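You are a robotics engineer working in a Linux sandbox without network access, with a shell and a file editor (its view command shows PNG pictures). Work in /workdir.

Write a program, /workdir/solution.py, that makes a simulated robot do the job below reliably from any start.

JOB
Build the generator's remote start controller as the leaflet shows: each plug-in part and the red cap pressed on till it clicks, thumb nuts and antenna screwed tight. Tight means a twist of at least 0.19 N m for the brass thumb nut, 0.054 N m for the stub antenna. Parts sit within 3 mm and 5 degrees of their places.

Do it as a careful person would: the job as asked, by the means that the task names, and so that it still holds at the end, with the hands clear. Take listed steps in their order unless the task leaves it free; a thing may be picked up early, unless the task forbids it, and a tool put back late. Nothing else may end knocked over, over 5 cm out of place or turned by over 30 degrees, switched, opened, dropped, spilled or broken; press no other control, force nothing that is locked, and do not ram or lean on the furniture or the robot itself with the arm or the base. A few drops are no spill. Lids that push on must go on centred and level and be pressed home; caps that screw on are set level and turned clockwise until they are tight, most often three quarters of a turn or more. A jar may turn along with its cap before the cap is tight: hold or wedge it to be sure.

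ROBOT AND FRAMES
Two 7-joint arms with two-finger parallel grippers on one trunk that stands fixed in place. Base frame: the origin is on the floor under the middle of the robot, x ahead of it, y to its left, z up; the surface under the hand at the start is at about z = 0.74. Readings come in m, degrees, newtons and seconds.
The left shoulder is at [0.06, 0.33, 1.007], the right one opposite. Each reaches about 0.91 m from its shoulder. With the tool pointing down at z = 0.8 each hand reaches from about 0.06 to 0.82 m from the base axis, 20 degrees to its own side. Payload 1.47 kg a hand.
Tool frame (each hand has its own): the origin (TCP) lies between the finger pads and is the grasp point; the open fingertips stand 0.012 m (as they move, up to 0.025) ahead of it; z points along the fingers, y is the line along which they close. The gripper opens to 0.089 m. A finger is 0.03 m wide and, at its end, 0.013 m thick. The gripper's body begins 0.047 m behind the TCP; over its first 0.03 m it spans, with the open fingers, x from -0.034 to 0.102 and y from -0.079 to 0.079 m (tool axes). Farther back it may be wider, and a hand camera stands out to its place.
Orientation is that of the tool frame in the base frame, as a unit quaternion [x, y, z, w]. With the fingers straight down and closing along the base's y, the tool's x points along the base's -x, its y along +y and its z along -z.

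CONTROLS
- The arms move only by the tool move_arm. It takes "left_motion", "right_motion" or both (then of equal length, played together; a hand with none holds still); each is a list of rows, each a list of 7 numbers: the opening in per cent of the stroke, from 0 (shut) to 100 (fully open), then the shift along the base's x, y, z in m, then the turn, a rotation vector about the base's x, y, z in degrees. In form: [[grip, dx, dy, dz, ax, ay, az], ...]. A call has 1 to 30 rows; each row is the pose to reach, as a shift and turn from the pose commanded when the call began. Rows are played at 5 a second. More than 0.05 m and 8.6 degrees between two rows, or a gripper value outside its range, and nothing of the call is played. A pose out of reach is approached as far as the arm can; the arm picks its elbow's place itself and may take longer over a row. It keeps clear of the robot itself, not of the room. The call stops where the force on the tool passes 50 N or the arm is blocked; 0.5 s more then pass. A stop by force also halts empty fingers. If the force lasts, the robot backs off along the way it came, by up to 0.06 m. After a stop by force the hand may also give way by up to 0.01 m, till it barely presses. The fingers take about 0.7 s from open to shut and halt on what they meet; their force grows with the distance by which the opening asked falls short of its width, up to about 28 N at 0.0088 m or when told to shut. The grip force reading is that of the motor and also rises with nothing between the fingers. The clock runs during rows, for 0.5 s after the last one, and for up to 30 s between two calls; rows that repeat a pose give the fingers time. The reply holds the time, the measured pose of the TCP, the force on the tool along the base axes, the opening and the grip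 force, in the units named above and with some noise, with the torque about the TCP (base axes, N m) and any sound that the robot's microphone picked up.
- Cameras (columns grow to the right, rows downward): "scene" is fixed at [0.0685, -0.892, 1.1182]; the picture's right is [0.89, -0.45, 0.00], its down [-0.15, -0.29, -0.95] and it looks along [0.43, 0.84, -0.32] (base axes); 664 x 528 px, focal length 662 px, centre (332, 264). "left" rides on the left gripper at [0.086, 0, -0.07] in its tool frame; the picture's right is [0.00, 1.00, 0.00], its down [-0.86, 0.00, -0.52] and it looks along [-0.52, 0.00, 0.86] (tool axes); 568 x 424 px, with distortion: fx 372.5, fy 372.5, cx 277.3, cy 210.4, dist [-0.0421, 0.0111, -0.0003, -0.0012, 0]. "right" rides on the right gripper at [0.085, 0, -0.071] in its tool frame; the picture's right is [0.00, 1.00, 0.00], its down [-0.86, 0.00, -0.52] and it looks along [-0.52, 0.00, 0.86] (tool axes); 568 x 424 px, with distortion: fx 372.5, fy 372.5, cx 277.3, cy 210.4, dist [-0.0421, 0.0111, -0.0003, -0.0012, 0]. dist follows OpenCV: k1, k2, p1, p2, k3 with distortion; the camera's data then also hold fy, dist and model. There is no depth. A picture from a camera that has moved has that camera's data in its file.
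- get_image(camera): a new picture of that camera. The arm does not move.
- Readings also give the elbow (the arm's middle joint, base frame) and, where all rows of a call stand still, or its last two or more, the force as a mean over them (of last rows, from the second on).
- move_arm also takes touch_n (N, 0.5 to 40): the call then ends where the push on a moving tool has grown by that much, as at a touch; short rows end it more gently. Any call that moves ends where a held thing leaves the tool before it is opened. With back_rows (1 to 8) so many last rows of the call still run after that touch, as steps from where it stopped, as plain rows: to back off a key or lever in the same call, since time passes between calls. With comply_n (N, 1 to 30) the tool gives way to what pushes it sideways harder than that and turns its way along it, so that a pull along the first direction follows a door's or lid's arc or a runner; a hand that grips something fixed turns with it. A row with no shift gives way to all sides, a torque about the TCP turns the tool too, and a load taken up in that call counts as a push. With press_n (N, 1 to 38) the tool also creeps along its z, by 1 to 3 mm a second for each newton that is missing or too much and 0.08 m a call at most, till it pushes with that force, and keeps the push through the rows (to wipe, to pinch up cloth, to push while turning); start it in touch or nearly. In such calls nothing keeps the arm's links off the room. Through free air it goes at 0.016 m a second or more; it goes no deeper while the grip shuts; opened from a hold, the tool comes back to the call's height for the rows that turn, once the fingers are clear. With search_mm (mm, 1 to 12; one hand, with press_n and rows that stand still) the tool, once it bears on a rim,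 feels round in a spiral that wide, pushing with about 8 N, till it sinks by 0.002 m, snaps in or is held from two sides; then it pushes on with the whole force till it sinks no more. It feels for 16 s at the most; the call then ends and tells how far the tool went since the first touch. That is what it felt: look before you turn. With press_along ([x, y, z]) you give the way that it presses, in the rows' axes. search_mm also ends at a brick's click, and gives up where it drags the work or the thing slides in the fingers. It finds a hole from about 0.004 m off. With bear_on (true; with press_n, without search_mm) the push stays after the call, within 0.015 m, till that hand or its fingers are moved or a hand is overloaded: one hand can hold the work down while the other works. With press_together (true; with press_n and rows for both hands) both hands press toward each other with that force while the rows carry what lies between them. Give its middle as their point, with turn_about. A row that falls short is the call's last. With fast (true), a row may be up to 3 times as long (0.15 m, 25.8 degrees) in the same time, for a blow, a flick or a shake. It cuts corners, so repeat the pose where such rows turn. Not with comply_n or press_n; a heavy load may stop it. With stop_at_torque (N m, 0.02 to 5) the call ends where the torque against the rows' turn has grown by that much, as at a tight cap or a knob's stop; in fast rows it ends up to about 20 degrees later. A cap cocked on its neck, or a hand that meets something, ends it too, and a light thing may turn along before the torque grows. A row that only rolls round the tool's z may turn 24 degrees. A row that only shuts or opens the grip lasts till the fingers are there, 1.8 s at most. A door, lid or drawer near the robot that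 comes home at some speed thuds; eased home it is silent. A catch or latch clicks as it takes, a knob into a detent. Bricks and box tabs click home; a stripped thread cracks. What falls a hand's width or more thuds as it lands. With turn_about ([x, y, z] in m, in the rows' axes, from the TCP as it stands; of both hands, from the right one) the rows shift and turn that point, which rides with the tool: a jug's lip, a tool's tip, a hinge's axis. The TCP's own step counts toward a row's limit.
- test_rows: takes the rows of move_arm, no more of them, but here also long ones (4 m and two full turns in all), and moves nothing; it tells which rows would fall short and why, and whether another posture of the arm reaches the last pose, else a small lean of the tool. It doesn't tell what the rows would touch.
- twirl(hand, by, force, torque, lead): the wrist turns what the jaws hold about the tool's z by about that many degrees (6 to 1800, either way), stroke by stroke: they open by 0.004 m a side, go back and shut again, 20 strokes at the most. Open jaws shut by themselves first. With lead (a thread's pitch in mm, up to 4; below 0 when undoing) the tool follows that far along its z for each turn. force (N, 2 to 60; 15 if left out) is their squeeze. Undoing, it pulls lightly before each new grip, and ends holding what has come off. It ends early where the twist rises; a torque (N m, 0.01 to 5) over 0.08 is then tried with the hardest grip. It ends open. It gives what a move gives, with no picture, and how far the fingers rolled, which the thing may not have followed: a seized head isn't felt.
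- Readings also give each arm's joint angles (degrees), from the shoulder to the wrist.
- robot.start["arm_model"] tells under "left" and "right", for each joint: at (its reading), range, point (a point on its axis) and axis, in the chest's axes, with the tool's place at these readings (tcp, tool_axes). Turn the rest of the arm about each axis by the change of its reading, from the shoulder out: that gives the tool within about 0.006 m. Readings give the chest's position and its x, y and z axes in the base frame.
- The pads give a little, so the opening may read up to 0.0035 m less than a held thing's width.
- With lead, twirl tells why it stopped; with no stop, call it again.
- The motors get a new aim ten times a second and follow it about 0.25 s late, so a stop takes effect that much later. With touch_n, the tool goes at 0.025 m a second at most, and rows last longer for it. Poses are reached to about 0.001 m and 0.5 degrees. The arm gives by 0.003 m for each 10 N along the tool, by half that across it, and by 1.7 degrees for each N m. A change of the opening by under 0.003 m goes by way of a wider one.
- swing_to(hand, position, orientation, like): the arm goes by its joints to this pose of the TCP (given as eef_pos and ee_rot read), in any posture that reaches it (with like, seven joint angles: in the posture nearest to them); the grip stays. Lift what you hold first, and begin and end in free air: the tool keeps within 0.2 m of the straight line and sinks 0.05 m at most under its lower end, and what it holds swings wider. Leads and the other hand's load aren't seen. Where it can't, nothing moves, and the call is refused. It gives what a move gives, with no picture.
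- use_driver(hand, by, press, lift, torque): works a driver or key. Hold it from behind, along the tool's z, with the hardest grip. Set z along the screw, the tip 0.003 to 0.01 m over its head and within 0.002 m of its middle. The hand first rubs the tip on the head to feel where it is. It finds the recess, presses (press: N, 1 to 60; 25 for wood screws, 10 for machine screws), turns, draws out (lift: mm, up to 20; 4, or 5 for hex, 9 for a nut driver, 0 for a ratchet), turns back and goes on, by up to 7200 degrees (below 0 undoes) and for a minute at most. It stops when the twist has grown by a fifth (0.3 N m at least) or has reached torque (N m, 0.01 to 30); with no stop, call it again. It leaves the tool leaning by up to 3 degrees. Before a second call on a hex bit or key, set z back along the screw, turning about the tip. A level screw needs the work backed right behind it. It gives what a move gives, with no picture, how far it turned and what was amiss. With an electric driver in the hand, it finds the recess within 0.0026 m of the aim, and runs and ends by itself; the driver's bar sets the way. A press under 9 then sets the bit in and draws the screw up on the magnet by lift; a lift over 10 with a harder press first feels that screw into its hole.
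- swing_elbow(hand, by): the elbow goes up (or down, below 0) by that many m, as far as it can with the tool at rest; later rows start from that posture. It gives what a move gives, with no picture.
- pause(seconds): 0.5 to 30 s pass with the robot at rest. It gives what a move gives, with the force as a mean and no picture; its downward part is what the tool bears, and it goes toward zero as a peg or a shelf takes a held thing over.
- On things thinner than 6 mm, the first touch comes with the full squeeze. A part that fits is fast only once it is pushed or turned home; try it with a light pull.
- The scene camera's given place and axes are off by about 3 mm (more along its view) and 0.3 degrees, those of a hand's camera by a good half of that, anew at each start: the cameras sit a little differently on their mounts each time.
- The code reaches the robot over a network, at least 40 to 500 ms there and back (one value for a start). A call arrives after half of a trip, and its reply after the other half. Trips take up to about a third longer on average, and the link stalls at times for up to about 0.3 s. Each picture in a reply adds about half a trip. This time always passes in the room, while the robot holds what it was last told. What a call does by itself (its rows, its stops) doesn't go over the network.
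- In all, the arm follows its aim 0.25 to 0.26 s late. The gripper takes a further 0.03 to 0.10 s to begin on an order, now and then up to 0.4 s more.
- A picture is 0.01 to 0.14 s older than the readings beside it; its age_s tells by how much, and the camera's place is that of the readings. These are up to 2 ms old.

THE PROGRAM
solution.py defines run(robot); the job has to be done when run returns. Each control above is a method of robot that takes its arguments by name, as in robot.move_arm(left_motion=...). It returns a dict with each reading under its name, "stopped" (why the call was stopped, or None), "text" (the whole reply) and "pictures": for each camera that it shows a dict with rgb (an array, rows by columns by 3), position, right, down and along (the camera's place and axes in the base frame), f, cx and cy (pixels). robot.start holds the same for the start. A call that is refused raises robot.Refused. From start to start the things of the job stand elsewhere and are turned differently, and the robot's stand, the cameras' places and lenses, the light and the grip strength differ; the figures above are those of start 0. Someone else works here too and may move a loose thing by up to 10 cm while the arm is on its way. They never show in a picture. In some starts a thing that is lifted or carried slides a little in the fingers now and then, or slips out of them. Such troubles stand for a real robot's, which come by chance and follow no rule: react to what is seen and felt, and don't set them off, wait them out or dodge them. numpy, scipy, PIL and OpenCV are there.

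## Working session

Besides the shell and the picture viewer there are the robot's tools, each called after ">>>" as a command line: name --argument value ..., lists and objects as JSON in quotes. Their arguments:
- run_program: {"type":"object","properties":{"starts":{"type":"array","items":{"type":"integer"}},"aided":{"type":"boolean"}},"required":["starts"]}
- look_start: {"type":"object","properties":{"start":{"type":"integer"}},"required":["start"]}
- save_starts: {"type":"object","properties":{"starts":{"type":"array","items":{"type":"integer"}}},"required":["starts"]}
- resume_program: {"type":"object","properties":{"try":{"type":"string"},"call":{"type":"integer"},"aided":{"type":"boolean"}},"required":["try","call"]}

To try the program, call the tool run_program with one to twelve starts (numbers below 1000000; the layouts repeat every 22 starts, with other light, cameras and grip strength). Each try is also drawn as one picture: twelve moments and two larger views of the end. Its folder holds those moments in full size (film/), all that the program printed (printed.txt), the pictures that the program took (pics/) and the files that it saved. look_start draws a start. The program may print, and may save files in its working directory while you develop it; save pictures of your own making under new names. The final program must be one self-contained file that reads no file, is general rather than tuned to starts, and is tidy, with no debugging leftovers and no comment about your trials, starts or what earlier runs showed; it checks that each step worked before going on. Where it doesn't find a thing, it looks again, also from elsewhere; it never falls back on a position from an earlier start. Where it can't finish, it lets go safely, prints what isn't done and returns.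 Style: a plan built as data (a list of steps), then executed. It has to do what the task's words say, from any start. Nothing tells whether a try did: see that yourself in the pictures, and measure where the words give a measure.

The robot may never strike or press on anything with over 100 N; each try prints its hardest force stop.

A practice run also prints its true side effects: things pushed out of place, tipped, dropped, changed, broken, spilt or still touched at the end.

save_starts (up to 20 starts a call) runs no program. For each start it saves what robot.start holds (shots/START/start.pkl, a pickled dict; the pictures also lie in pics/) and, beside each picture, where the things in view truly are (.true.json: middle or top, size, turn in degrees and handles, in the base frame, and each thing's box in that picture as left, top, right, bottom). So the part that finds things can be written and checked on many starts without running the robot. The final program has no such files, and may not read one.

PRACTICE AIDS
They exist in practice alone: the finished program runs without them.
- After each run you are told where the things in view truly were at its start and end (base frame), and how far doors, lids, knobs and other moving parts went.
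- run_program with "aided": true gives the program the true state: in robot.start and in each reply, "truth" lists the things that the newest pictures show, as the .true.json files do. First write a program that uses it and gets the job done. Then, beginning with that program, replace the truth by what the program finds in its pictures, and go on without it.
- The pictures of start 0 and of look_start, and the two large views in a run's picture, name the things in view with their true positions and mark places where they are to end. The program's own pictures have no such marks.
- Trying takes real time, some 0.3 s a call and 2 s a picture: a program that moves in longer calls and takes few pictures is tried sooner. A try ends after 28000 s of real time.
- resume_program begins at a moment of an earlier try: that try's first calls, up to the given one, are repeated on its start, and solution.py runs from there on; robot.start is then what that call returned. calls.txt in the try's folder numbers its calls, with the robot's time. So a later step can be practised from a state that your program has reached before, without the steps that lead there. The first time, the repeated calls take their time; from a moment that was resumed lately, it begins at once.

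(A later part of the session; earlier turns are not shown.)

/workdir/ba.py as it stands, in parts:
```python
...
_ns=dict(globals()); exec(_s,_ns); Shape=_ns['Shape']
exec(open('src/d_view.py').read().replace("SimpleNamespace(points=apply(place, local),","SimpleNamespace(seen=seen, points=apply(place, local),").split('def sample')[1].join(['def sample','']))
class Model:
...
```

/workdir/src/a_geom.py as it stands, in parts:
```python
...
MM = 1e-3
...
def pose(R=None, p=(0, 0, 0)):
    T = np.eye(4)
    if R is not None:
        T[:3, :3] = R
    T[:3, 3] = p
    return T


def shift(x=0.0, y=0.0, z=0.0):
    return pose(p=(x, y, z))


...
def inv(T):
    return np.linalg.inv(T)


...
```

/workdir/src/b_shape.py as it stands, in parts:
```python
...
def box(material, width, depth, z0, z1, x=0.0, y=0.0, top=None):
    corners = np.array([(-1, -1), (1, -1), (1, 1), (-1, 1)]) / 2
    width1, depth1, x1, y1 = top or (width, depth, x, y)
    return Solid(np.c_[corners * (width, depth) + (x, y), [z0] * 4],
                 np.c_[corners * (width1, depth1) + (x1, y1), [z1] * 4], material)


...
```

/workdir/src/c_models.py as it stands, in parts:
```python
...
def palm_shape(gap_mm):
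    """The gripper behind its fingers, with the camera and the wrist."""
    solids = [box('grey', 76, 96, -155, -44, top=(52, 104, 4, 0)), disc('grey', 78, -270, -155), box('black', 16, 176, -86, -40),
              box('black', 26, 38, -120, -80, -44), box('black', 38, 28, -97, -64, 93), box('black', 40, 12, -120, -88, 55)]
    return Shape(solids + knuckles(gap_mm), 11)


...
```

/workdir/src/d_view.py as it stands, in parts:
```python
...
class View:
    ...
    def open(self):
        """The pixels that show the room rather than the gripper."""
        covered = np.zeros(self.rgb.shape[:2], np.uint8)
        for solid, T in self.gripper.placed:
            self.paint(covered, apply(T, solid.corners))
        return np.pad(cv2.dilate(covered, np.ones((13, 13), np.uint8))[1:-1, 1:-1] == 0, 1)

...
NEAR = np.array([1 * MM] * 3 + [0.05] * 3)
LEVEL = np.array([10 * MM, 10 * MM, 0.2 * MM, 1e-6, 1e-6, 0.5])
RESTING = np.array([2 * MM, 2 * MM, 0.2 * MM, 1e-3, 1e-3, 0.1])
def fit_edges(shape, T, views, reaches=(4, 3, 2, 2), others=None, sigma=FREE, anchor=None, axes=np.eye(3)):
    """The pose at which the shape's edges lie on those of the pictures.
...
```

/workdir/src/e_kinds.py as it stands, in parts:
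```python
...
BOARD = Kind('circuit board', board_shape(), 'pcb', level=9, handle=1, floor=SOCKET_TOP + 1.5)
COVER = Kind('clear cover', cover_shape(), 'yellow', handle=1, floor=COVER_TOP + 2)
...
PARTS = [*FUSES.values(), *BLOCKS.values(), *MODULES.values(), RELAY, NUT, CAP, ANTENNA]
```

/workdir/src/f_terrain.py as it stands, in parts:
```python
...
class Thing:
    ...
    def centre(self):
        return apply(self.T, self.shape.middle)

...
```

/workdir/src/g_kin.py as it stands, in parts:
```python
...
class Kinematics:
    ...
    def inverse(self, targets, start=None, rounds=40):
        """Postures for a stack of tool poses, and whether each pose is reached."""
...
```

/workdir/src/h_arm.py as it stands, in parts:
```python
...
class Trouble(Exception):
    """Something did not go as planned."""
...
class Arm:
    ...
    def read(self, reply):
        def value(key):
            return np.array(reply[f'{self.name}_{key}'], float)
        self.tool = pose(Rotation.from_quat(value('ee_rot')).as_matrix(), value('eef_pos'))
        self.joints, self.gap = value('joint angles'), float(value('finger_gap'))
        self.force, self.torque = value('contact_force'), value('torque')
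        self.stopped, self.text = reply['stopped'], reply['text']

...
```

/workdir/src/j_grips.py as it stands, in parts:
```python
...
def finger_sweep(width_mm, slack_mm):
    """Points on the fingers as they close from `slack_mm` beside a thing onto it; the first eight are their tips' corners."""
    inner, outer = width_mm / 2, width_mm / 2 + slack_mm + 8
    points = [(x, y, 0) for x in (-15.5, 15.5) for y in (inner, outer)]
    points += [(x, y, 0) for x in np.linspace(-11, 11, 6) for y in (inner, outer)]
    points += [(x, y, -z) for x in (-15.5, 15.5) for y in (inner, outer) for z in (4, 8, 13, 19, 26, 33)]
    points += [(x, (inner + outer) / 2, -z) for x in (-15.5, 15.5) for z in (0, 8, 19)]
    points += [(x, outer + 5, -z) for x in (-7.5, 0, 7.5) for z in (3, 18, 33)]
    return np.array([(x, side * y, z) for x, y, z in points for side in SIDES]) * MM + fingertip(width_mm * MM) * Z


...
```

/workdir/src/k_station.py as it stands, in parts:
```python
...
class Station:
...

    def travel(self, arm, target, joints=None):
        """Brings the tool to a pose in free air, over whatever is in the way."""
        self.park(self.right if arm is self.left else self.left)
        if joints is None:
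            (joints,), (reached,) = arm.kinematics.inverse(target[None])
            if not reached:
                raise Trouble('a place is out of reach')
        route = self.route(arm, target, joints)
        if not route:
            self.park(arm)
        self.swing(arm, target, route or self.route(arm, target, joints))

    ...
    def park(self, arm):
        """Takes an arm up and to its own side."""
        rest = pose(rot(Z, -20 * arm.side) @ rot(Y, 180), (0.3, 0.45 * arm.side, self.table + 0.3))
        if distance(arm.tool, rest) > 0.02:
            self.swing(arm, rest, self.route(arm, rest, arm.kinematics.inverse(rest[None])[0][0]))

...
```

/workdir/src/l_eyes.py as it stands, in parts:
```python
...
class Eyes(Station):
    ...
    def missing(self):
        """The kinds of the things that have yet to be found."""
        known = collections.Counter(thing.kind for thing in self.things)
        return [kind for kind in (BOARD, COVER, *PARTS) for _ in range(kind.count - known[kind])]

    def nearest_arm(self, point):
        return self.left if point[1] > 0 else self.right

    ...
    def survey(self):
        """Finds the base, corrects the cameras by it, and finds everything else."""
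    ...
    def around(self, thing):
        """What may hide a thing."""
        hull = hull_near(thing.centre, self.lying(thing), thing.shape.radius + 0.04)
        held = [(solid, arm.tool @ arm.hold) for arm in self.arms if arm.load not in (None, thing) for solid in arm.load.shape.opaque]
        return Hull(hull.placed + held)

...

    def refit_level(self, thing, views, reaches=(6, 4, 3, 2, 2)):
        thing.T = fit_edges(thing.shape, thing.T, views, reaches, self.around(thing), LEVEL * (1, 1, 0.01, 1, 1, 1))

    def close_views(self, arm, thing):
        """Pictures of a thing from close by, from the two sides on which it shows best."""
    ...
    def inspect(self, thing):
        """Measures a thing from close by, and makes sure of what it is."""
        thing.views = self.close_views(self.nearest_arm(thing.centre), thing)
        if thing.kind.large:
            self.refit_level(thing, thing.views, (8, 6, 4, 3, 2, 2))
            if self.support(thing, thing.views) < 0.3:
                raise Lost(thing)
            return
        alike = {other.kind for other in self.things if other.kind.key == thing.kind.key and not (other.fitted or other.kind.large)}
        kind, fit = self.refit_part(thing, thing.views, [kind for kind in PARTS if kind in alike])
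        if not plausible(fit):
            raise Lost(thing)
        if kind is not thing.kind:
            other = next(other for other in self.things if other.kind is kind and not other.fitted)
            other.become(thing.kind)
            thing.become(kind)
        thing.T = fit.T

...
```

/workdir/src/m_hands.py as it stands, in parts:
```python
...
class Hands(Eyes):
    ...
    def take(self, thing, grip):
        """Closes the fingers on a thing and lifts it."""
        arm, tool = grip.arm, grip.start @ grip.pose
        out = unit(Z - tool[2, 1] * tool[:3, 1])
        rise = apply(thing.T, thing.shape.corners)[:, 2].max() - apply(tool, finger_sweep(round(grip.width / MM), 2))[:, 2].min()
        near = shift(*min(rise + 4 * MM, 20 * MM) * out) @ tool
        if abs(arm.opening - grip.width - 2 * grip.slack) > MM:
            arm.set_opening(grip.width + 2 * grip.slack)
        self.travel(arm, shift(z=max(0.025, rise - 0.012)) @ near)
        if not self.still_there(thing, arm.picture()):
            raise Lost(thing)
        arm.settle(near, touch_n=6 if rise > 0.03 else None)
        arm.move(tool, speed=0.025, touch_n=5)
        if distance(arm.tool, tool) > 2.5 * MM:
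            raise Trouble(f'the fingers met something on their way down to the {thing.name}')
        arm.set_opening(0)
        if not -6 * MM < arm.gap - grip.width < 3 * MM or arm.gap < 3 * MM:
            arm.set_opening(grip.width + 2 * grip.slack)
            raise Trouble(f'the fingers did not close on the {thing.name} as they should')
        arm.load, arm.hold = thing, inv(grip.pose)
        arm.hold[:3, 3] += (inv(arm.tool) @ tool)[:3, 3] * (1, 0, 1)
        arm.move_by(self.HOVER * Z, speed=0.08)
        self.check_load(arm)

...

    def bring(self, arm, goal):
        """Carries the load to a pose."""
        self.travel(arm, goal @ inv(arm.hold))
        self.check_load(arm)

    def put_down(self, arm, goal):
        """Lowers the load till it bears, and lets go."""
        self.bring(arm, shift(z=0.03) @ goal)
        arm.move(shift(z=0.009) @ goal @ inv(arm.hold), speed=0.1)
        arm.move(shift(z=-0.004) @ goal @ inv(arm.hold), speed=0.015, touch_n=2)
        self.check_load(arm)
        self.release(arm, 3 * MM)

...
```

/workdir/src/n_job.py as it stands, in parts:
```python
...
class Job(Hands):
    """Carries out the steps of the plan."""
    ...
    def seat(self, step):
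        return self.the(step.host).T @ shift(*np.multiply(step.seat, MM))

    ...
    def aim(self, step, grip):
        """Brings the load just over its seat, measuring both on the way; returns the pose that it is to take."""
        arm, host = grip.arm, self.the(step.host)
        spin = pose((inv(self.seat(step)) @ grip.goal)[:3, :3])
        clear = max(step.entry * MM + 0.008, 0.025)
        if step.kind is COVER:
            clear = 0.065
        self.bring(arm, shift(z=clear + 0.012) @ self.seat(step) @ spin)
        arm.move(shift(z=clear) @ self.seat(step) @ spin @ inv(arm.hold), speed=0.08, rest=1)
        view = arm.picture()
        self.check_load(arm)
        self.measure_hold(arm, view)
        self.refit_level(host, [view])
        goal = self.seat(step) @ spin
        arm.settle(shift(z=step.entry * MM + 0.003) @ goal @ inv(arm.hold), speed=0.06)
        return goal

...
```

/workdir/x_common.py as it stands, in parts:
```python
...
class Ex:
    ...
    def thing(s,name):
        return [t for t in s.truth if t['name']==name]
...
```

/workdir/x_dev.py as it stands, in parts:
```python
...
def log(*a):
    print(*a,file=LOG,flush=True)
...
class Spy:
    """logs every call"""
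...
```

View /workdir/v/a.jpg

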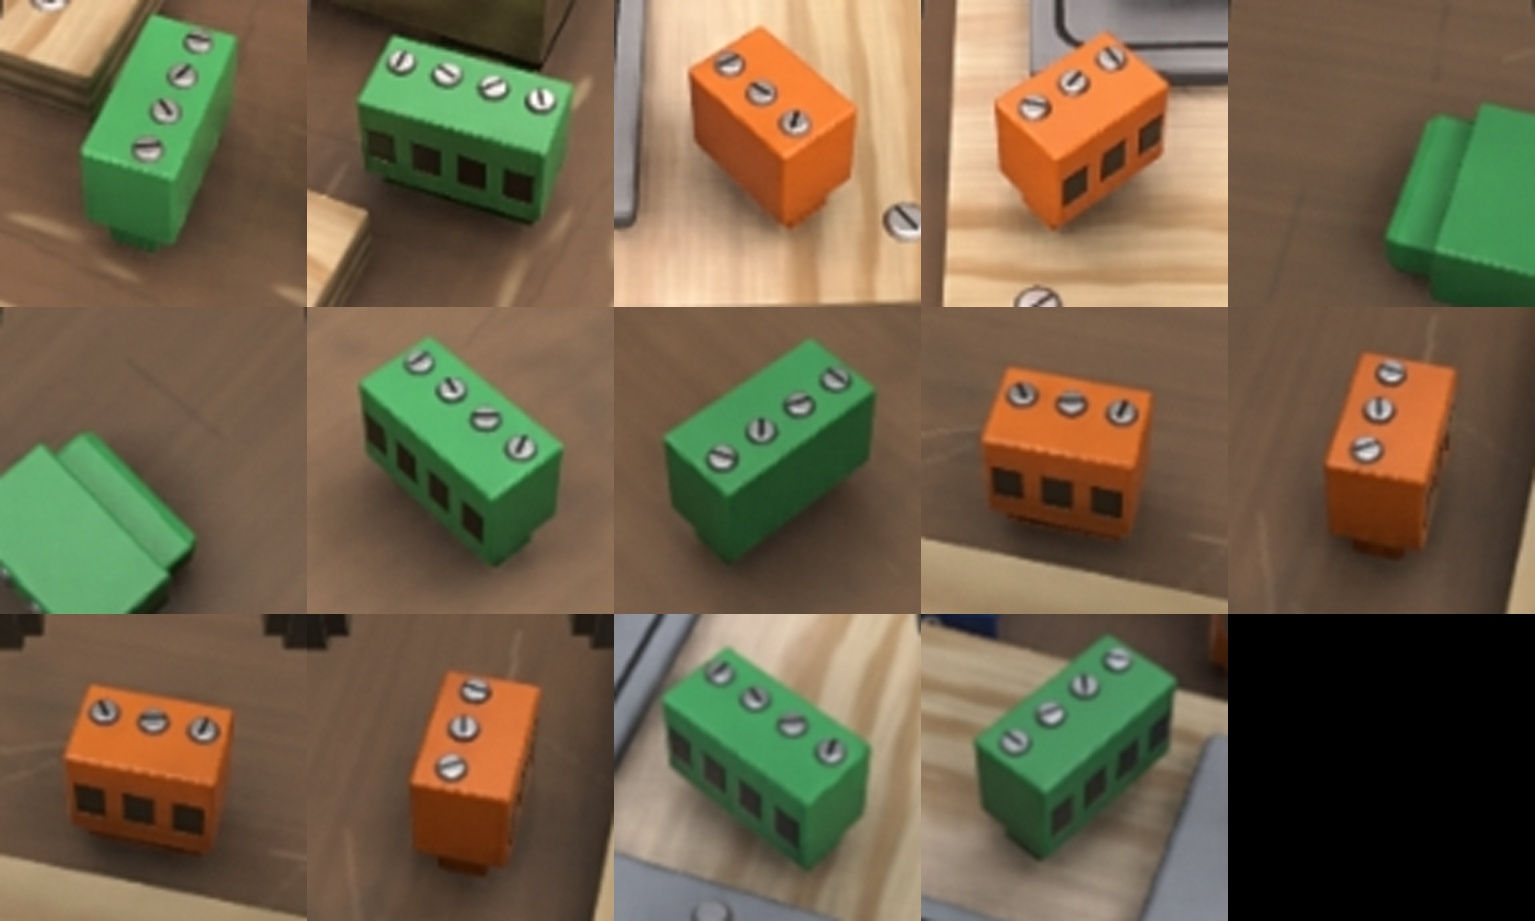

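```bash
cd /workdir; python3 - <<'E'
def sub(p,a,b,n=1):
    s=open(p).read(); assert a in s,(p,a); open(p,'w').write(s.replace(a,b) if n==0 else s.replace(a,b,n))
sub('src/d_view.py',"LEVEL = np.array([10 * MM, 10 * MM, 0.2 * MM, 1e-6, 1e-6, 0.5])","LEVEL = np.array([10 * MM, 10 * MM, 1e-6, 1e-6, 1e-6, 0.5])")
sub('src/l_eyes.py',"""    def refit_level(self, thing, views, reaches=(6, 4, 3, 2, 2)):
        thing.T = fit_edges(thing.shape, thing.T, views, reaches, self.around(thing), LEVEL * (1, 1, 0.01, 1, 1, 1))""","""    def refit_level(self, thing, views):
        thing.T = fit_edges(thing.shape, thing.T, views, (8, 6, 4, 3, 2, 2), self.around(thing), LEVEL)""")
sub('src/l_eyes.py',"self.refit_level(thing, thing.views, (8, 6, 4, 3, 2, 2))","self.refit_level(thing, thing.views)")
sub('src/c_models.py',"box('grey', 76, 96, -155, -44, top=(52, 104, 4, 0))","box('grey', 76, 96, -155, -45, top=(65, 104, -1.5, 0))")
sub('src/j_grips.py','''    inner, outer = width_mm / 2, width_mm / 2 + slack_mm + 8
    points = [(x, y, 0) for x in (-15.5, 15.5) for y in (inner, outer)]
    points += [(x, y, 0) for x in np.linspace(-11, 11, 6) for y in (inner, outer)]
    points += [(x, y, -z) for x in (-15.5, 15.5) for y in (inner, outer) for z in (4, 8, 13, 19, 26, 33)]
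    points += [(x, (inner + outer) / 2, -z) for x in (-15.5, 15.5) for z in (0, 8, 19)]
    points += [(x, outer + 5, -z) for x in (-7.5, 0, 7.5) for z in (3, 18, 33)]
''','''    inner, outer = width_mm / 2 + 0.5, width_mm / 2 + slack_mm + 12.5
    points = [(x, y, 0) for x in (-15, 15) for y in (inner, outer)]
    points += [(x, y, 0) for x in np.linspace(-10, 10, 5) for y in (inner, (inner + outer) / 2, outer)]
    points += [(x, y, -z) for x in (-15, 15) for y in (inner, outer) for z in (4, 8, 13, 19, 26, 33)]
    points += [(x, y, -z) for x in (-15, 15) for y in np.linspace(inner, outer, 4)[1:3] for z in (0, 8, 19)]
''')
sub('src/k_station.py','''    def travel(self, arm, target, joints=None):
        """Brings the tool to a pose in free air, over whatever is in the way."""
        self.park(self.right if arm is self.left else self.left)
        if joints is None:
            (joints,), (reached,) = arm.kinematics.inverse(target[None])
            if not reached:
                raise Trouble('a place is out of reach')
        route = self.route(arm, target, joints)
''','''    def approach(self, arm, target, last):
        """Brings the tool to a pose in a posture from which it can go on to the `last` pose."""
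        joints = arm.kinematics.inverse(last[None])[0]
        self.travel(arm, target, arm.kinematics.inverse(target[None], joints, rounds=15)[0][0])

    def travel(self, arm, target, joints):
        """Brings the tool to a pose in free air, over whatever is in the way."""
        self.park(self.right if arm is self.left else self.left)
        route = self.route(arm, target, joints)
''')
sub('src/m_hands.py',"self.travel(arm, shift(z=max(0.025, rise - 0.012)) @ near)","self.approach(arm, shift(z=max(0.025, rise - 0.012)) @ near, tool)")
sub('src/m_hands.py','''    def bring(self, arm, goal):
        """Carries the load to a pose."""
        self.travel(arm, goal @ inv(arm.hold))''','''    def bring(self, arm, goal, above):
        """Carries the load to some height above a pose."""
        self.approach(arm, shift(z=above) @ goal @ inv(arm.hold), goal @ inv(arm.hold))''')
sub('src/m_hands.py',"self.bring(arm, shift(z=0.03) @ goal)","self.bring(arm, goal, 0.03)")
sub('src/n_job.py',"self.bring(arm, shift(z=clear + 0.012) @ self.seat(step) @ spin)","self.bring(arm, self.seat(step) @ spin, clear + 0.012)")
sub('src/n_job.py',"        self.refit_level(host, [view])\n","")
E
cat > x_data.py <<'E'
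import resource
@guarded
def run(robot):
    spy=Spy(robot); spy.first=robot.start; S=Job(spy)
    S.survey()
    log('SURVEYED',spy.last['time_s'],'cpu',time.process_time(),'missing',[k.name for k in S.missing()])
    D=dict(things=[(t.name,t.T) for t in S.things],cams={a.name:(a.camera.fix,a.camera.balance,a.camera.room) for a in S.arms},npics=len(spy.pics),looks=[])
    parts=[t for t in S.things if t.kind in PARTS or t.kind in (BOARD,COVER)]
    for t in sorted(parts,key=lambda t:(t.centre[1]>0,round(t.centre[1]/0.15),t.centre[0])):
        try: views=S.close_views(S.nearest_arm(t.centre),t)
        except Trouble as e: log('TROUBLE',t.name,e); continue
        D['looks'].append((S.things.index(t),list(range(len(spy.pics)-len(views),len(spy.pics))),spy.truth))
    D['pics']=spy.pics; D['truths']=spy.truths
    pickle.dump(D,open('data.pkl','wb'))
    print('cpu',round(time.process_time()),'MB',resource.getrusage(resource.RUSAGE_SELF).ru_maxrss//1000,'missing',[k.name for k in S.missing()])
E
./mk.sh x_data.py; python3 -c "
import json;print(json.load(open('/workdir/shots/3/pics/000_right.true.json'))['things'][:2])"
```

```text
2223 solution.py
[{'name': 'circuit board', 'centre': [0.511, 0.363, 0.755], 'size': [0.2, 0.14, 0.03], 'yaw': -88.0, 'tilt': 0, 'foot_top_z': [0.74, 0.77]}, {'name': 'clear cover', 'centre': [0.777, 0.017, 0.785], 'size': [0.324, 0.169, 0.09], 'yaw': -92.0, 'tilt': 0, 'foot_top_z': [0.74, 0.83], 'box': [404, 299, 571, 419]}]
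```

>>> run_program --starts '[110,111,112,113,114,115,116]' --aided true

```text
start 110: the program ran to its end; ended at 385 s after 195 calls; force stops 0; side effects: none; picture: runs/020_start110/film.png
truly, at the start (base frame, m): circuit board middle [0.454, 0.464, 0.755], turned -179.0 degrees; clear cover middle [0.725, 0.062, 0.785], turned -87.0 degrees; cube relay middle [0.647, -0.394, 0.76], turned -2.0 degrees; cube relay middle [0.721, -0.15, 0.76], turned -165.0 degrees; cube relay middle [0.615, 0.06, 0.754], turned 87.0 degrees; cube relay middle [0.502, -0.438, 0.76], turned 30.0 degrees; yellow blade fuse middle [0.377, -0.126, 0.744], turned -155.0 degrees; green blade fuse middle [0.672, -0.228, 0.744], turned 120.0 degrees; red blade fuse middle [0.383, -0.294, 0.744], turned -179.0 degrees; blue blade fuse middle [0.468, -0.409, 0.744], turned -158.0 degrees; green terminal block middle [0.715, -0.227, 0.753], turned 114.0 degrees; orange terminal block middle [0.709, -0.306, 0.753], turned -39.0 degrees; blue wireless module middle [0.404, -0.443, 0.75], turned -158.0 degrees; red timer module middle [0.659, -0.346, 0.75], turned -101.0 degrees; stub antenna middle [0.669, 0.423, 0.8], turned -88.0 degrees; red mushroom cap middle [0.736, 0.469, 0.752], turned 96.0 degrees
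truly, at the end (base frame, m): circuit board middle [0.454, 0.464, 0.755], turned -179.0 degrees; clear cover middle [0.725, 0.062, 0.785], turned -87.0 degrees; cube relay middle [0.647, -0.394, 0.76], turned -2.0 degrees; cube relay middle [0.721, -0.15, 0.76], turned -165.0 degrees; cube relay middle [0.615, 0.06, 0.754], turned 87.0 degrees; cube relay middle [0.502, -0.438, 0.76], turned 30.0 degrees; yellow blade fuse middle [0.377, -0.126, 0.744], turned -155.0 degrees; green blade fuse middle [0.672, -0.228, 0.744], turned 120.0 degrees; red blade fuse middle [0.383, -0.294, 0.744], turned -179.0 degrees; blue blade fuse middle [0.468, -0.409, 0.744], turned -158.0 degrees; green terminal block middle [0.715, -0.227, 0.753], turned 114.0 degrees; orange terminal block middle [0.709, -0.306, 0.753], turned -39.0 degrees; blue wireless module middle [0.404, -0.443, 0.75], turned -158.0 degrees; red timer module middle [0.659, -0.346, 0.75], turned -101.0 degrees; stub antenna middle [0.669, 0.423, 0.8], turned -88.0 degrees; red mushroom cap middle [0.736, 0.469, 0.752], turned 96.0 degrees
cpu 48 MB 279 missing []

start 111: the program ran to its end; ended at 459 s after 245 calls; force stops 0; side effects: none; picture: runs/020_start111/film.png
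truly, at the start (base frame, m): circuit board middle [0.458, 0.362, 0.755], turned -82.0 degrees; clear cover middle [0.719, 0.037, 0.785], turned -91.0 degrees; cube relay middle [0.733, -0.246, 0.76], turned -13.0 degrees; cube relay middle [0.649, -0.357, 0.76], turned 178.0 degrees; cube relay middle [0.412, -0.141, 0.76], turned 11.0 degrees; cube relay middle [0.453, -0.424, 0.76], turned -82.0 degrees; yellow blade fuse middle [0.681, -0.283, 0.744], turned 121.0 degrees; green blade fuse middle [0.379, -0.234, 0.752], turned -169.0 degrees; red blade fuse middle [0.557, -0.47, 0.744], turned -69.0 degrees; blue blade fuse middle [0.53, -0.148, 0.744], turned -90.0 degrees; green terminal block middle [0.379, -0.375, 0.753], turned -165.0 degrees; orange terminal block middle [0.511, -0.448, 0.753], turned -87.0 degrees; blue wireless module middle [0.671, -0.215, 0.75], turned 136.0 degrees; red timer module middle [0.358, -0.252, 0.75], turned 99.0 degrees; stub antenna middle [0.675, 0.398, 0.8], turned -96.0 degrees; red mushroom cap middle [0.753, 0.433, 0.752], turned -77.0 degrees
truly, at the end (base frame, m): circuit board middle [0.458, 0.362, 0.755], turned -82.0 degrees; clear cover middle [0.719, 0.037, 0.785], turned -91.0 degrees; cube relay middle [0.733, -0.246, 0.76], turned -13.0 degrees; cube relay middle [0.649, -0.357, 0.76], turned 178.0 degrees; cube relay middle [0.412, -0.141, 0.76], turned 11.0 degrees; cube relay middle [0.453, -0.424, 0.76], turned -82.0 degrees; yellow blade fuse middle [0.681, -0.283, 0.744], turned 121.0 degrees; green blade fuse middle [0.379, -0.234, 0.752], turned -169.0 degrees; red blade fuse middle [0.557, -0.47, 0.744], turned -69.0 degrees; blue blade fuse middle [0.53, -0.148, 0.744], turned -90.0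 degrees; green terminal block middle [0.379, -0.375, 0.753], turned -165.0 degrees; orange terminal block middle [0.511, -0.448, 0.753], turned -87.0 degrees; blue wireless module middle [0.671, -0.215, 0.75], turned 136.0 degrees; red timer module middle [0.358, -0.252, 0.75], turned 99.0 degrees; stub antenna middle [0.675, 0.398, 0.8], turned -96.0 degrees; brass thumb nut middle [0.562, 0.525, 0.747], turned 163.0 degrees
cpu 54 MB 301 missing []

start 112: the program ran to its end; ended at 400 s after 196 calls; force stops 0; side effects: none; picture: runs/020_start112/film.png
truly, at the start (base frame, m): circuit board middle [0.443, 0.265, 0.755], turned -92.0 degrees; clear cover middle [0.72, -0.045, 0.785], turned -92.0 degrees; cube relay middle [0.672, -0.392, 0.76], turned -94.0 degrees; cube relay middle [0.728, -0.353, 0.76], turned -128.0 degrees; cube relay middle [0.664, -0.48, 0.751], turned -98.0 degrees; cube relay middle [0.517, -0.541, 0.76], turned 149.0 degrees; yellow blade fuse middle [0.517, -0.24, 0.744], turned -14.0 degrees; green blade fuse middle [0.421, -0.514, 0.744], turned -78.0 degrees; red blade fuse middle [0.76, -0.284, 0.744], turned 174.0 degrees; blue blade fuse middle [0.588, -0.57, 0.744], turned 73.0 degrees; green terminal block middle [0.613, -0.11, 0.749], turned -52.0 degrees; orange terminal block middle [0.657, -0.293, 0.753], turned -7.0 degrees; blue wireless module middle [0.667, -0.247, 0.75], turned -147.0 degrees; red timer module middle [0.364, -0.519, 0.75], turned -90.0 degrees; stub antenna middle [0.666, 0.374, 0.8], turned -92.0 degrees; red mushroom cap middle [0.633, 0.305, 0.77], turned -72.0 degrees
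truly, at the end (base frame, m): circuit board middle [0.443, 0.265, 0.755], turned -92.0 degrees; clear cover middle [0.72, -0.045, 0.785], turned -92.0 degrees; cube relay middle [0.672, -0.392, 0.76], turned -94.0 degrees; cube relay middle [0.728, -0.353, 0.76], turned -128.0 degrees; cube relay middle [0.664, -0.48, 0.751], turned -98.0 degrees; cube relay middle [0.517, -0.541, 0.76], turned 149.0 degrees; yellow blade fuse middle [0.517, -0.24, 0.744], turned -14.0 degrees; green blade fuse middle [0.421, -0.514, 0.744], turned -78.0 degrees; red blade fuse middle [0.76, -0.284, 0.744], turned 174.0 degrees; blue blade fuse middle [0.588, -0.57, 0.744], turned 73.0 degrees; green terminal block middle [0.613, -0.11, 0.749], turned -52.0 degrees; orange terminal block middle [0.657, -0.293, 0.753], turned -7.0 degrees; blue wireless module middle [0.667, -0.247, 0.75], turned -147.0 degrees; red timer module middle [0.364, -0.519, 0.75], turned -90.0 degrees; stub antenna middle [0.666, 0.374, 0.8], turned -92.0 degrees; red mushroom cap middle [0.633, 0.305, 0.77], turned -72.0 degrees
cpu 49 MB 278 missing []

start 113: the program ran to its end; ended at 371 s after 194 calls; force stops 0; side effects: none; picture: runs/020_start113/film.png
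truly, at the start (base frame, m): circuit board middle [0.511, 0.363, 0.755], turned -88.0 degrees; clear cover middle [0.777, 0.017, 0.785], turned -92.0 degrees; cube relay middle [0.457, -0.127, 0.772], turned -153.0 degrees; cube relay middle [0.419, -0.451, 0.76], turned 60.0 degrees; cube relay middle [0.55, -0.467, 0.76], turned 74.0 degrees; cube relay middle [0.666, -0.076, 0.751], turned 53.0 degrees; yellow blade fuse middle [0.701, -0.242, 0.744], turned 6.0 degrees; green blade fuse middle [0.651, -0.027, 0.753], turned -180.0 degrees; red blade fuse middle [0.428, -0.368, 0.744], turned -121.0 degrees; blue blade fuse middle [0.798, -0.32, 0.744], turned 150.0 degrees; green terminal block middle [0.595, -0.198, 0.753], turned 113.0 degrees; orange terminal block middle [0.699, -0.152, 0.751], turned -45.0 degrees; blue wireless module middle [0.683, -0.487, 0.75], turned -104.0 degrees; red timer module middle [0.7, -0.377, 0.752], turned 66.0 degrees; stub antenna middle [0.731, 0.386, 0.8], turned -80.0 degrees; red mushroom cap middle [0.58, 0.146, 0.764], turned 18.0 degrees
truly, at the end (base frame, m): circuit board middle [0.511, 0.363, 0.755], turned -88.0 degrees; clear cover middle [0.777, 0.017, 0.785], turned -92.0 degrees; cube relay middle [0.457, -0.127, 0.772], turned -153.0 degrees; cube relay middle [0.419, -0.451, 0.76], turned 60.0 degrees; cube relay middle [0.55, -0.467, 0.76], turned 74.0 degrees; cube relay middle [0.666, -0.076, 0.751], turned 53.0 degrees; yellow blade fuse middle [0.701, -0.242, 0.744], turned 6.0 degrees; green blade fuse middle [0.651, -0.027, 0.753], turned -180.0 degrees; red blade fuse middle [0.428, -0.368, 0.744], turned -121.0 degrees; blue blade fuse middle [0.798, -0.32, 0.744], turned 150.0 degrees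; green terminal block middle [0.595, -0.198, 0.753], turned 113.0 degrees; orange terminal block middle [0.699, -0.152, 0.751], turned -45.0 degrees; blue wireless module middle [0.683, -0.487, 0.75], turned -104.0 degrees; red timer module middle [0.7, -0.377, 0.752], turned 66.0 degrees; stub antenna middle [0.731, 0.386, 0.8], turned -80.0 degrees; red mushroom cap middle [0.58, 0.146, 0.764], turned 18.0 degrees
cpu 52 MB 278 missing []

start 114: the program ran to its end; ended at 375 s after 193 calls; force stops 0; side effects: none; picture: runs/020_start114/film.png
truly, at the start (base frame, m): circuit board middle [0.475, 0.325, 0.755], turned -90.0 degrees; clear cover middle [0.707, 0.0, 0.785], turned -88.0 degrees; cube relay middle [0.576, -0.49, 0.76], turned 39.0 degrees; cube relay middle [0.705, -0.258, 0.76], turned -153.0 degrees; cube relay middle [0.769, -0.219, 0.76], turned -137.0 degrees; cube relay middle [0.444, -0.487, 0.76], turned -16.0 degrees; yellow blade fuse middle [0.556, -0.546, 0.744], turned 131.0 degrees; green blade fuse middle [0.726, -0.38, 0.744], turned -82.0 degrees; red blade fuse middle [0.553, -0.179, 0.753], turned 85.0 degrees; blue blade fuse middle [0.644, -0.355, 0.744], turned 101.0 degrees; green terminal block middle [0.386, -0.192, 0.753], turned -177.0 degrees; orange terminal block middle [0.417, -0.138, 0.765], turned 39.0 degrees; blue wireless module middle [0.372, -0.374, 0.755], turned -1.0 degrees; red timer module middle [0.727, -0.312, 0.75], turned -160.0 degrees; stub antenna middle [0.674, 0.424, 0.8], turned -82.0 degrees; red mushroom cap middle [0.559, 0.16, 0.764], turned 140.0 degrees
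truly, at the end (base frame, m): circuit board middle [0.475, 0.325, 0.755], turned -90.0 degrees; clear cover middle [0.707, 0.0, 0.785], turned -88.0 degrees; cube relay middle [0.576, -0.49, 0.76], turned 39.0 degrees; cube relay middle [0.705, -0.258, 0.76], turned -153.0 degrees; cube relay middle [0.769, -0.219, 0.76], turned -137.0 degrees; cube relay middle [0.444, -0.487, 0.76], turned -16.0 degrees; yellow blade fuse middle [0.556, -0.546, 0.744], turned 131.0 degrees; green blade fuse middle [0.726, -0.38, 0.744], turned -82.0 degrees; red blade fuse middle [0.553, -0.179, 0.753], turned 85.0 degrees; blue blade fuse middle [0.644, -0.355, 0.744], turned 101.0 degrees; green terminal block middle [0.386, -0.192, 0.753], turned -177.0 degrees; orange terminal block middle [0.417, -0.138, 0.765], turned 39.0 degrees; blue wireless module middle [0.372, -0.374, 0.755], turned -1.0 degrees; red timer module middle [0.727, -0.312, 0.75], turned -160.0 degrees; stub antenna middle [0.674, 0.424, 0.8], turned -82.0 degrees; red mushroom cap middle [0.559, 0.16, 0.764], turned 140.0 degrees
cpu 49 MB 278 missing []

start 115: the program ran to its end; ended at 364 s after 193 calls; force stops 0; side effects: none; picture: runs/020_start115/film.png
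truly, at the start (base frame, m): circuit board middle [0.442, 0.458, 0.755], turned -92.0 degrees; clear cover middle [0.706, 0.1, 0.785], turned -93.0 degrees; cube relay middle [0.614, -0.386, 0.754], turned 179.0 degrees; cube relay middle [0.473, -0.1, 0.76], turned -94.0 degrees; cube relay middle [0.655, -0.314, 0.76], turned -176.0 degrees; cube relay middle [0.365, -0.215, 0.76], turned 170.0 degrees; yellow blade fuse middle [0.757, -0.154, 0.744], turned 109.0 degrees; green blade fuse middle [0.684, -0.096, 0.744], turned -83.0 degrees; red blade fuse middle [0.696, -0.245, 0.744], turned -169.0 degrees; blue blade fuse middle [0.388, -0.086, 0.75], turned 77.0 degrees; green terminal block middle [0.779, -0.173, 0.753], turned -3.0 degrees; orange terminal block middle [0.642, -0.188, 0.753], turned -90.0 degrees; blue wireless module middle [0.376, -0.165, 0.75], turned -137.0 degrees; red timer module middle [0.54, -0.031, 0.762], turned 67.0 degrees; stub antenna middle [0.678, 0.479, 0.8], turned -90.0 degrees; red mushroom cap middle [0.772, 0.306, 0.752], turned -71.0 degrees
truly, at the end (base frame, m): clear cover middle [0.706, 0.1, 0.785], turned -93.0 degrees; cube relay middle [0.614, -0.386, 0.754], turned 179.0 degrees; cube relay middle [0.473, -0.1, 0.76], turned -94.0 degrees; cube relay middle [0.655, -0.314, 0.76], turned -176.0 degrees; cube relay middle [0.365, -0.215, 0.76], turned 170.0 degrees; yellow blade fuse middle [0.757, -0.154, 0.744], turned 109.0 degrees; green blade fuse middle [0.684, -0.096, 0.744], turned -83.0 degrees; red blade fuse middle [0.696, -0.245, 0.744], turned -169.0 degrees; blue blade fuse middle [0.388, -0.086, 0.75], turned 77.0 degrees; green terminal block middle [0.779, -0.173, 0.753], turned -3.0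 degrees; orange terminal block middle [0.642, -0.188, 0.753], turned -90.0 degrees; blue wireless module middle [0.376, -0.165, 0.75], turned -137.0 degrees; stub antenna middle [0.678, 0.479, 0.8], turned -90.0 degrees; red mushroom cap middle [0.772, 0.306, 0.752], turned -71.0 degrees; brass thumb nut middle [0.723, 0.556, 0.747], turned -38.0 degrees; brass thumb nut middle [0.709, 0.309, 0.751], turned -57.0 degrees
cpu 51 MB 277 missing []

start 116: the program ran to its end; ended at 466 s after 226 calls; force stops 0; side effects: none; picture: runs/020_start116/film.png
truly, at the start (base frame, m): circuit board middle [0.52, 0.254, 0.755], turned -80.0 degrees; clear cover middle [0.777, -0.093, 0.785], turned -91.0 degrees; cube relay middle [0.642, -0.12, 0.772], turned -15.0 degrees; cube relay middle [0.42, -0.349, 0.76], turned -70.0 degrees; cube relay middle [0.697, -0.395, 0.76], turned -150.0 degrees; cube relay middle [0.667, -0.202, 0.751], turned -90.0 degrees; yellow blade fuse middle [0.819, -0.421, 0.744], turned 51.0 degrees; green blade fuse middle [0.827, -0.308, 0.744], turned -89.0 degrees; red blade fuse middle [0.704, -0.287, 0.744], turned -67.0 degrees; blue blade fuse middle [0.408, -0.223, 0.744], turned -29.0 degrees; green terminal block middle [0.587, -0.573, 0.753], turned 53.0 degrees; orange terminal block middle [0.424, -0.279, 0.753], turned -115.0 degrees; blue wireless module middle [0.603, -0.299, 0.752], turned 0.0 degrees; red timer module middle [0.752, -0.453, 0.75], turned -16.0 degrees; stub antenna middle [0.725, 0.275, 0.8], turned -90.0 degrees; red mushroom cap middle [0.656, 0.173, 0.77], turned 33.0 degrees
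truly, at the end (base frame, m): circuit board middle [0.52, 0.254, 0.755], turned -80.0 degrees; clear cover middle [0.777, -0.093, 0.785], turned -91.0 degrees; cube relay middle [0.642, -0.12, 0.772], turned -15.0 degrees; cube relay middle [0.42, -0.349, 0.76], turned -70.0 degrees; cube relay middle [0.697, -0.395, 0.76], turned -150.0 degrees; cube relay middle [0.667, -0.202, 0.751], turned -90.0 degrees; yellow blade fuse middle [0.819, -0.421, 0.744], turned 51.0 degrees; green blade fuse middle [0.827, -0.308, 0.744], turned -89.0 degrees; red blade fuse middle [0.704, -0.287, 0.744], turned -67.0 degrees; blue blade fuse middle [0.408, -0.223, 0.744], turned -29.0 degrees; green terminal block middle [0.587, -0.573, 0.753], turned 53.0 degrees; orange terminal block middle [0.424, -0.279, 0.753], turned -115.0 degrees; blue wireless module middle [0.603, -0.299, 0.752], turned 0.0 degrees; red timer module middle [0.752, -0.453, 0.75], turned -16.0 degrees; stub antenna middle [0.725, 0.275, 0.8], turned -90.0 degrees; red mushroom cap middle [0.656, 0.173, 0.77], turned 33.0 degrees
cpu 52 MB 299 missing ['cube relay']
```

```bash
cd /workdir; ls; wc -l src/*.py x_*.py; cat mk.sh
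```

```text
__pycache__
ba.py
cal.pkl
colours.pkl
crop.py
crops.py
dev.py
dims0.pkl
dims1.pkl
fake.py
fix.pkl
fix2.pkl
fix3.pkl
insp.py
lg.sh
mk.sh
mont.py
old
parts.pkl
pics
runs
shots
solution.py
src
start0
states
t1.py
t2.py
t3.py
t4.py
t5.py
t6.py
t7.py
t8.py
t9.py
t_kin.py
v
x_cal.py
x_common.py
x_data.py
x_dev.py
x_geo.py
x_geo2.py
x_survey.py
x_survey2.py
x_t1.py
x_t2.py
x_t3.py
x_t4.py
x_t5.py
   105 src/a_geom.py
   181 src/b_shape.py
   153 src/c_models.py
   181 src/d_view.py
    65 src/e_kinds.py
    76 src/f_terrain.py
    65 src/g_kin.py
   124 src/h_arm.py
   291 src/i_search.py
   213 src/j_grips.py
    98 src/k_station.py
   167 src/l_eyes.py
   127 src/m_hands.py
   228 src/n_job.py
    12 x_cal.py
    55 x_common.py
    15 x_data.py
   133 x_dev.py
    71 x_geo.py
    52 x_geo2.py
    39 x_survey.py
    17 x_survey2.py
    26 x_t1.py
    44 x_t2.py
    38 x_t3.py
    17 x_t4.py
     4 x_t5.py
  2597 total
#!/bin/bash
cd /workdir
( echo "import os; os.environ['OMP_NUM_THREADS']=os.environ['OPENBLAS_NUM_THREADS']='1'"; cat src/[a-y]_*.py x_dev.py "$@" ) > solution.py
python3 -m py_compile solution.py && wc -l solution.py
```

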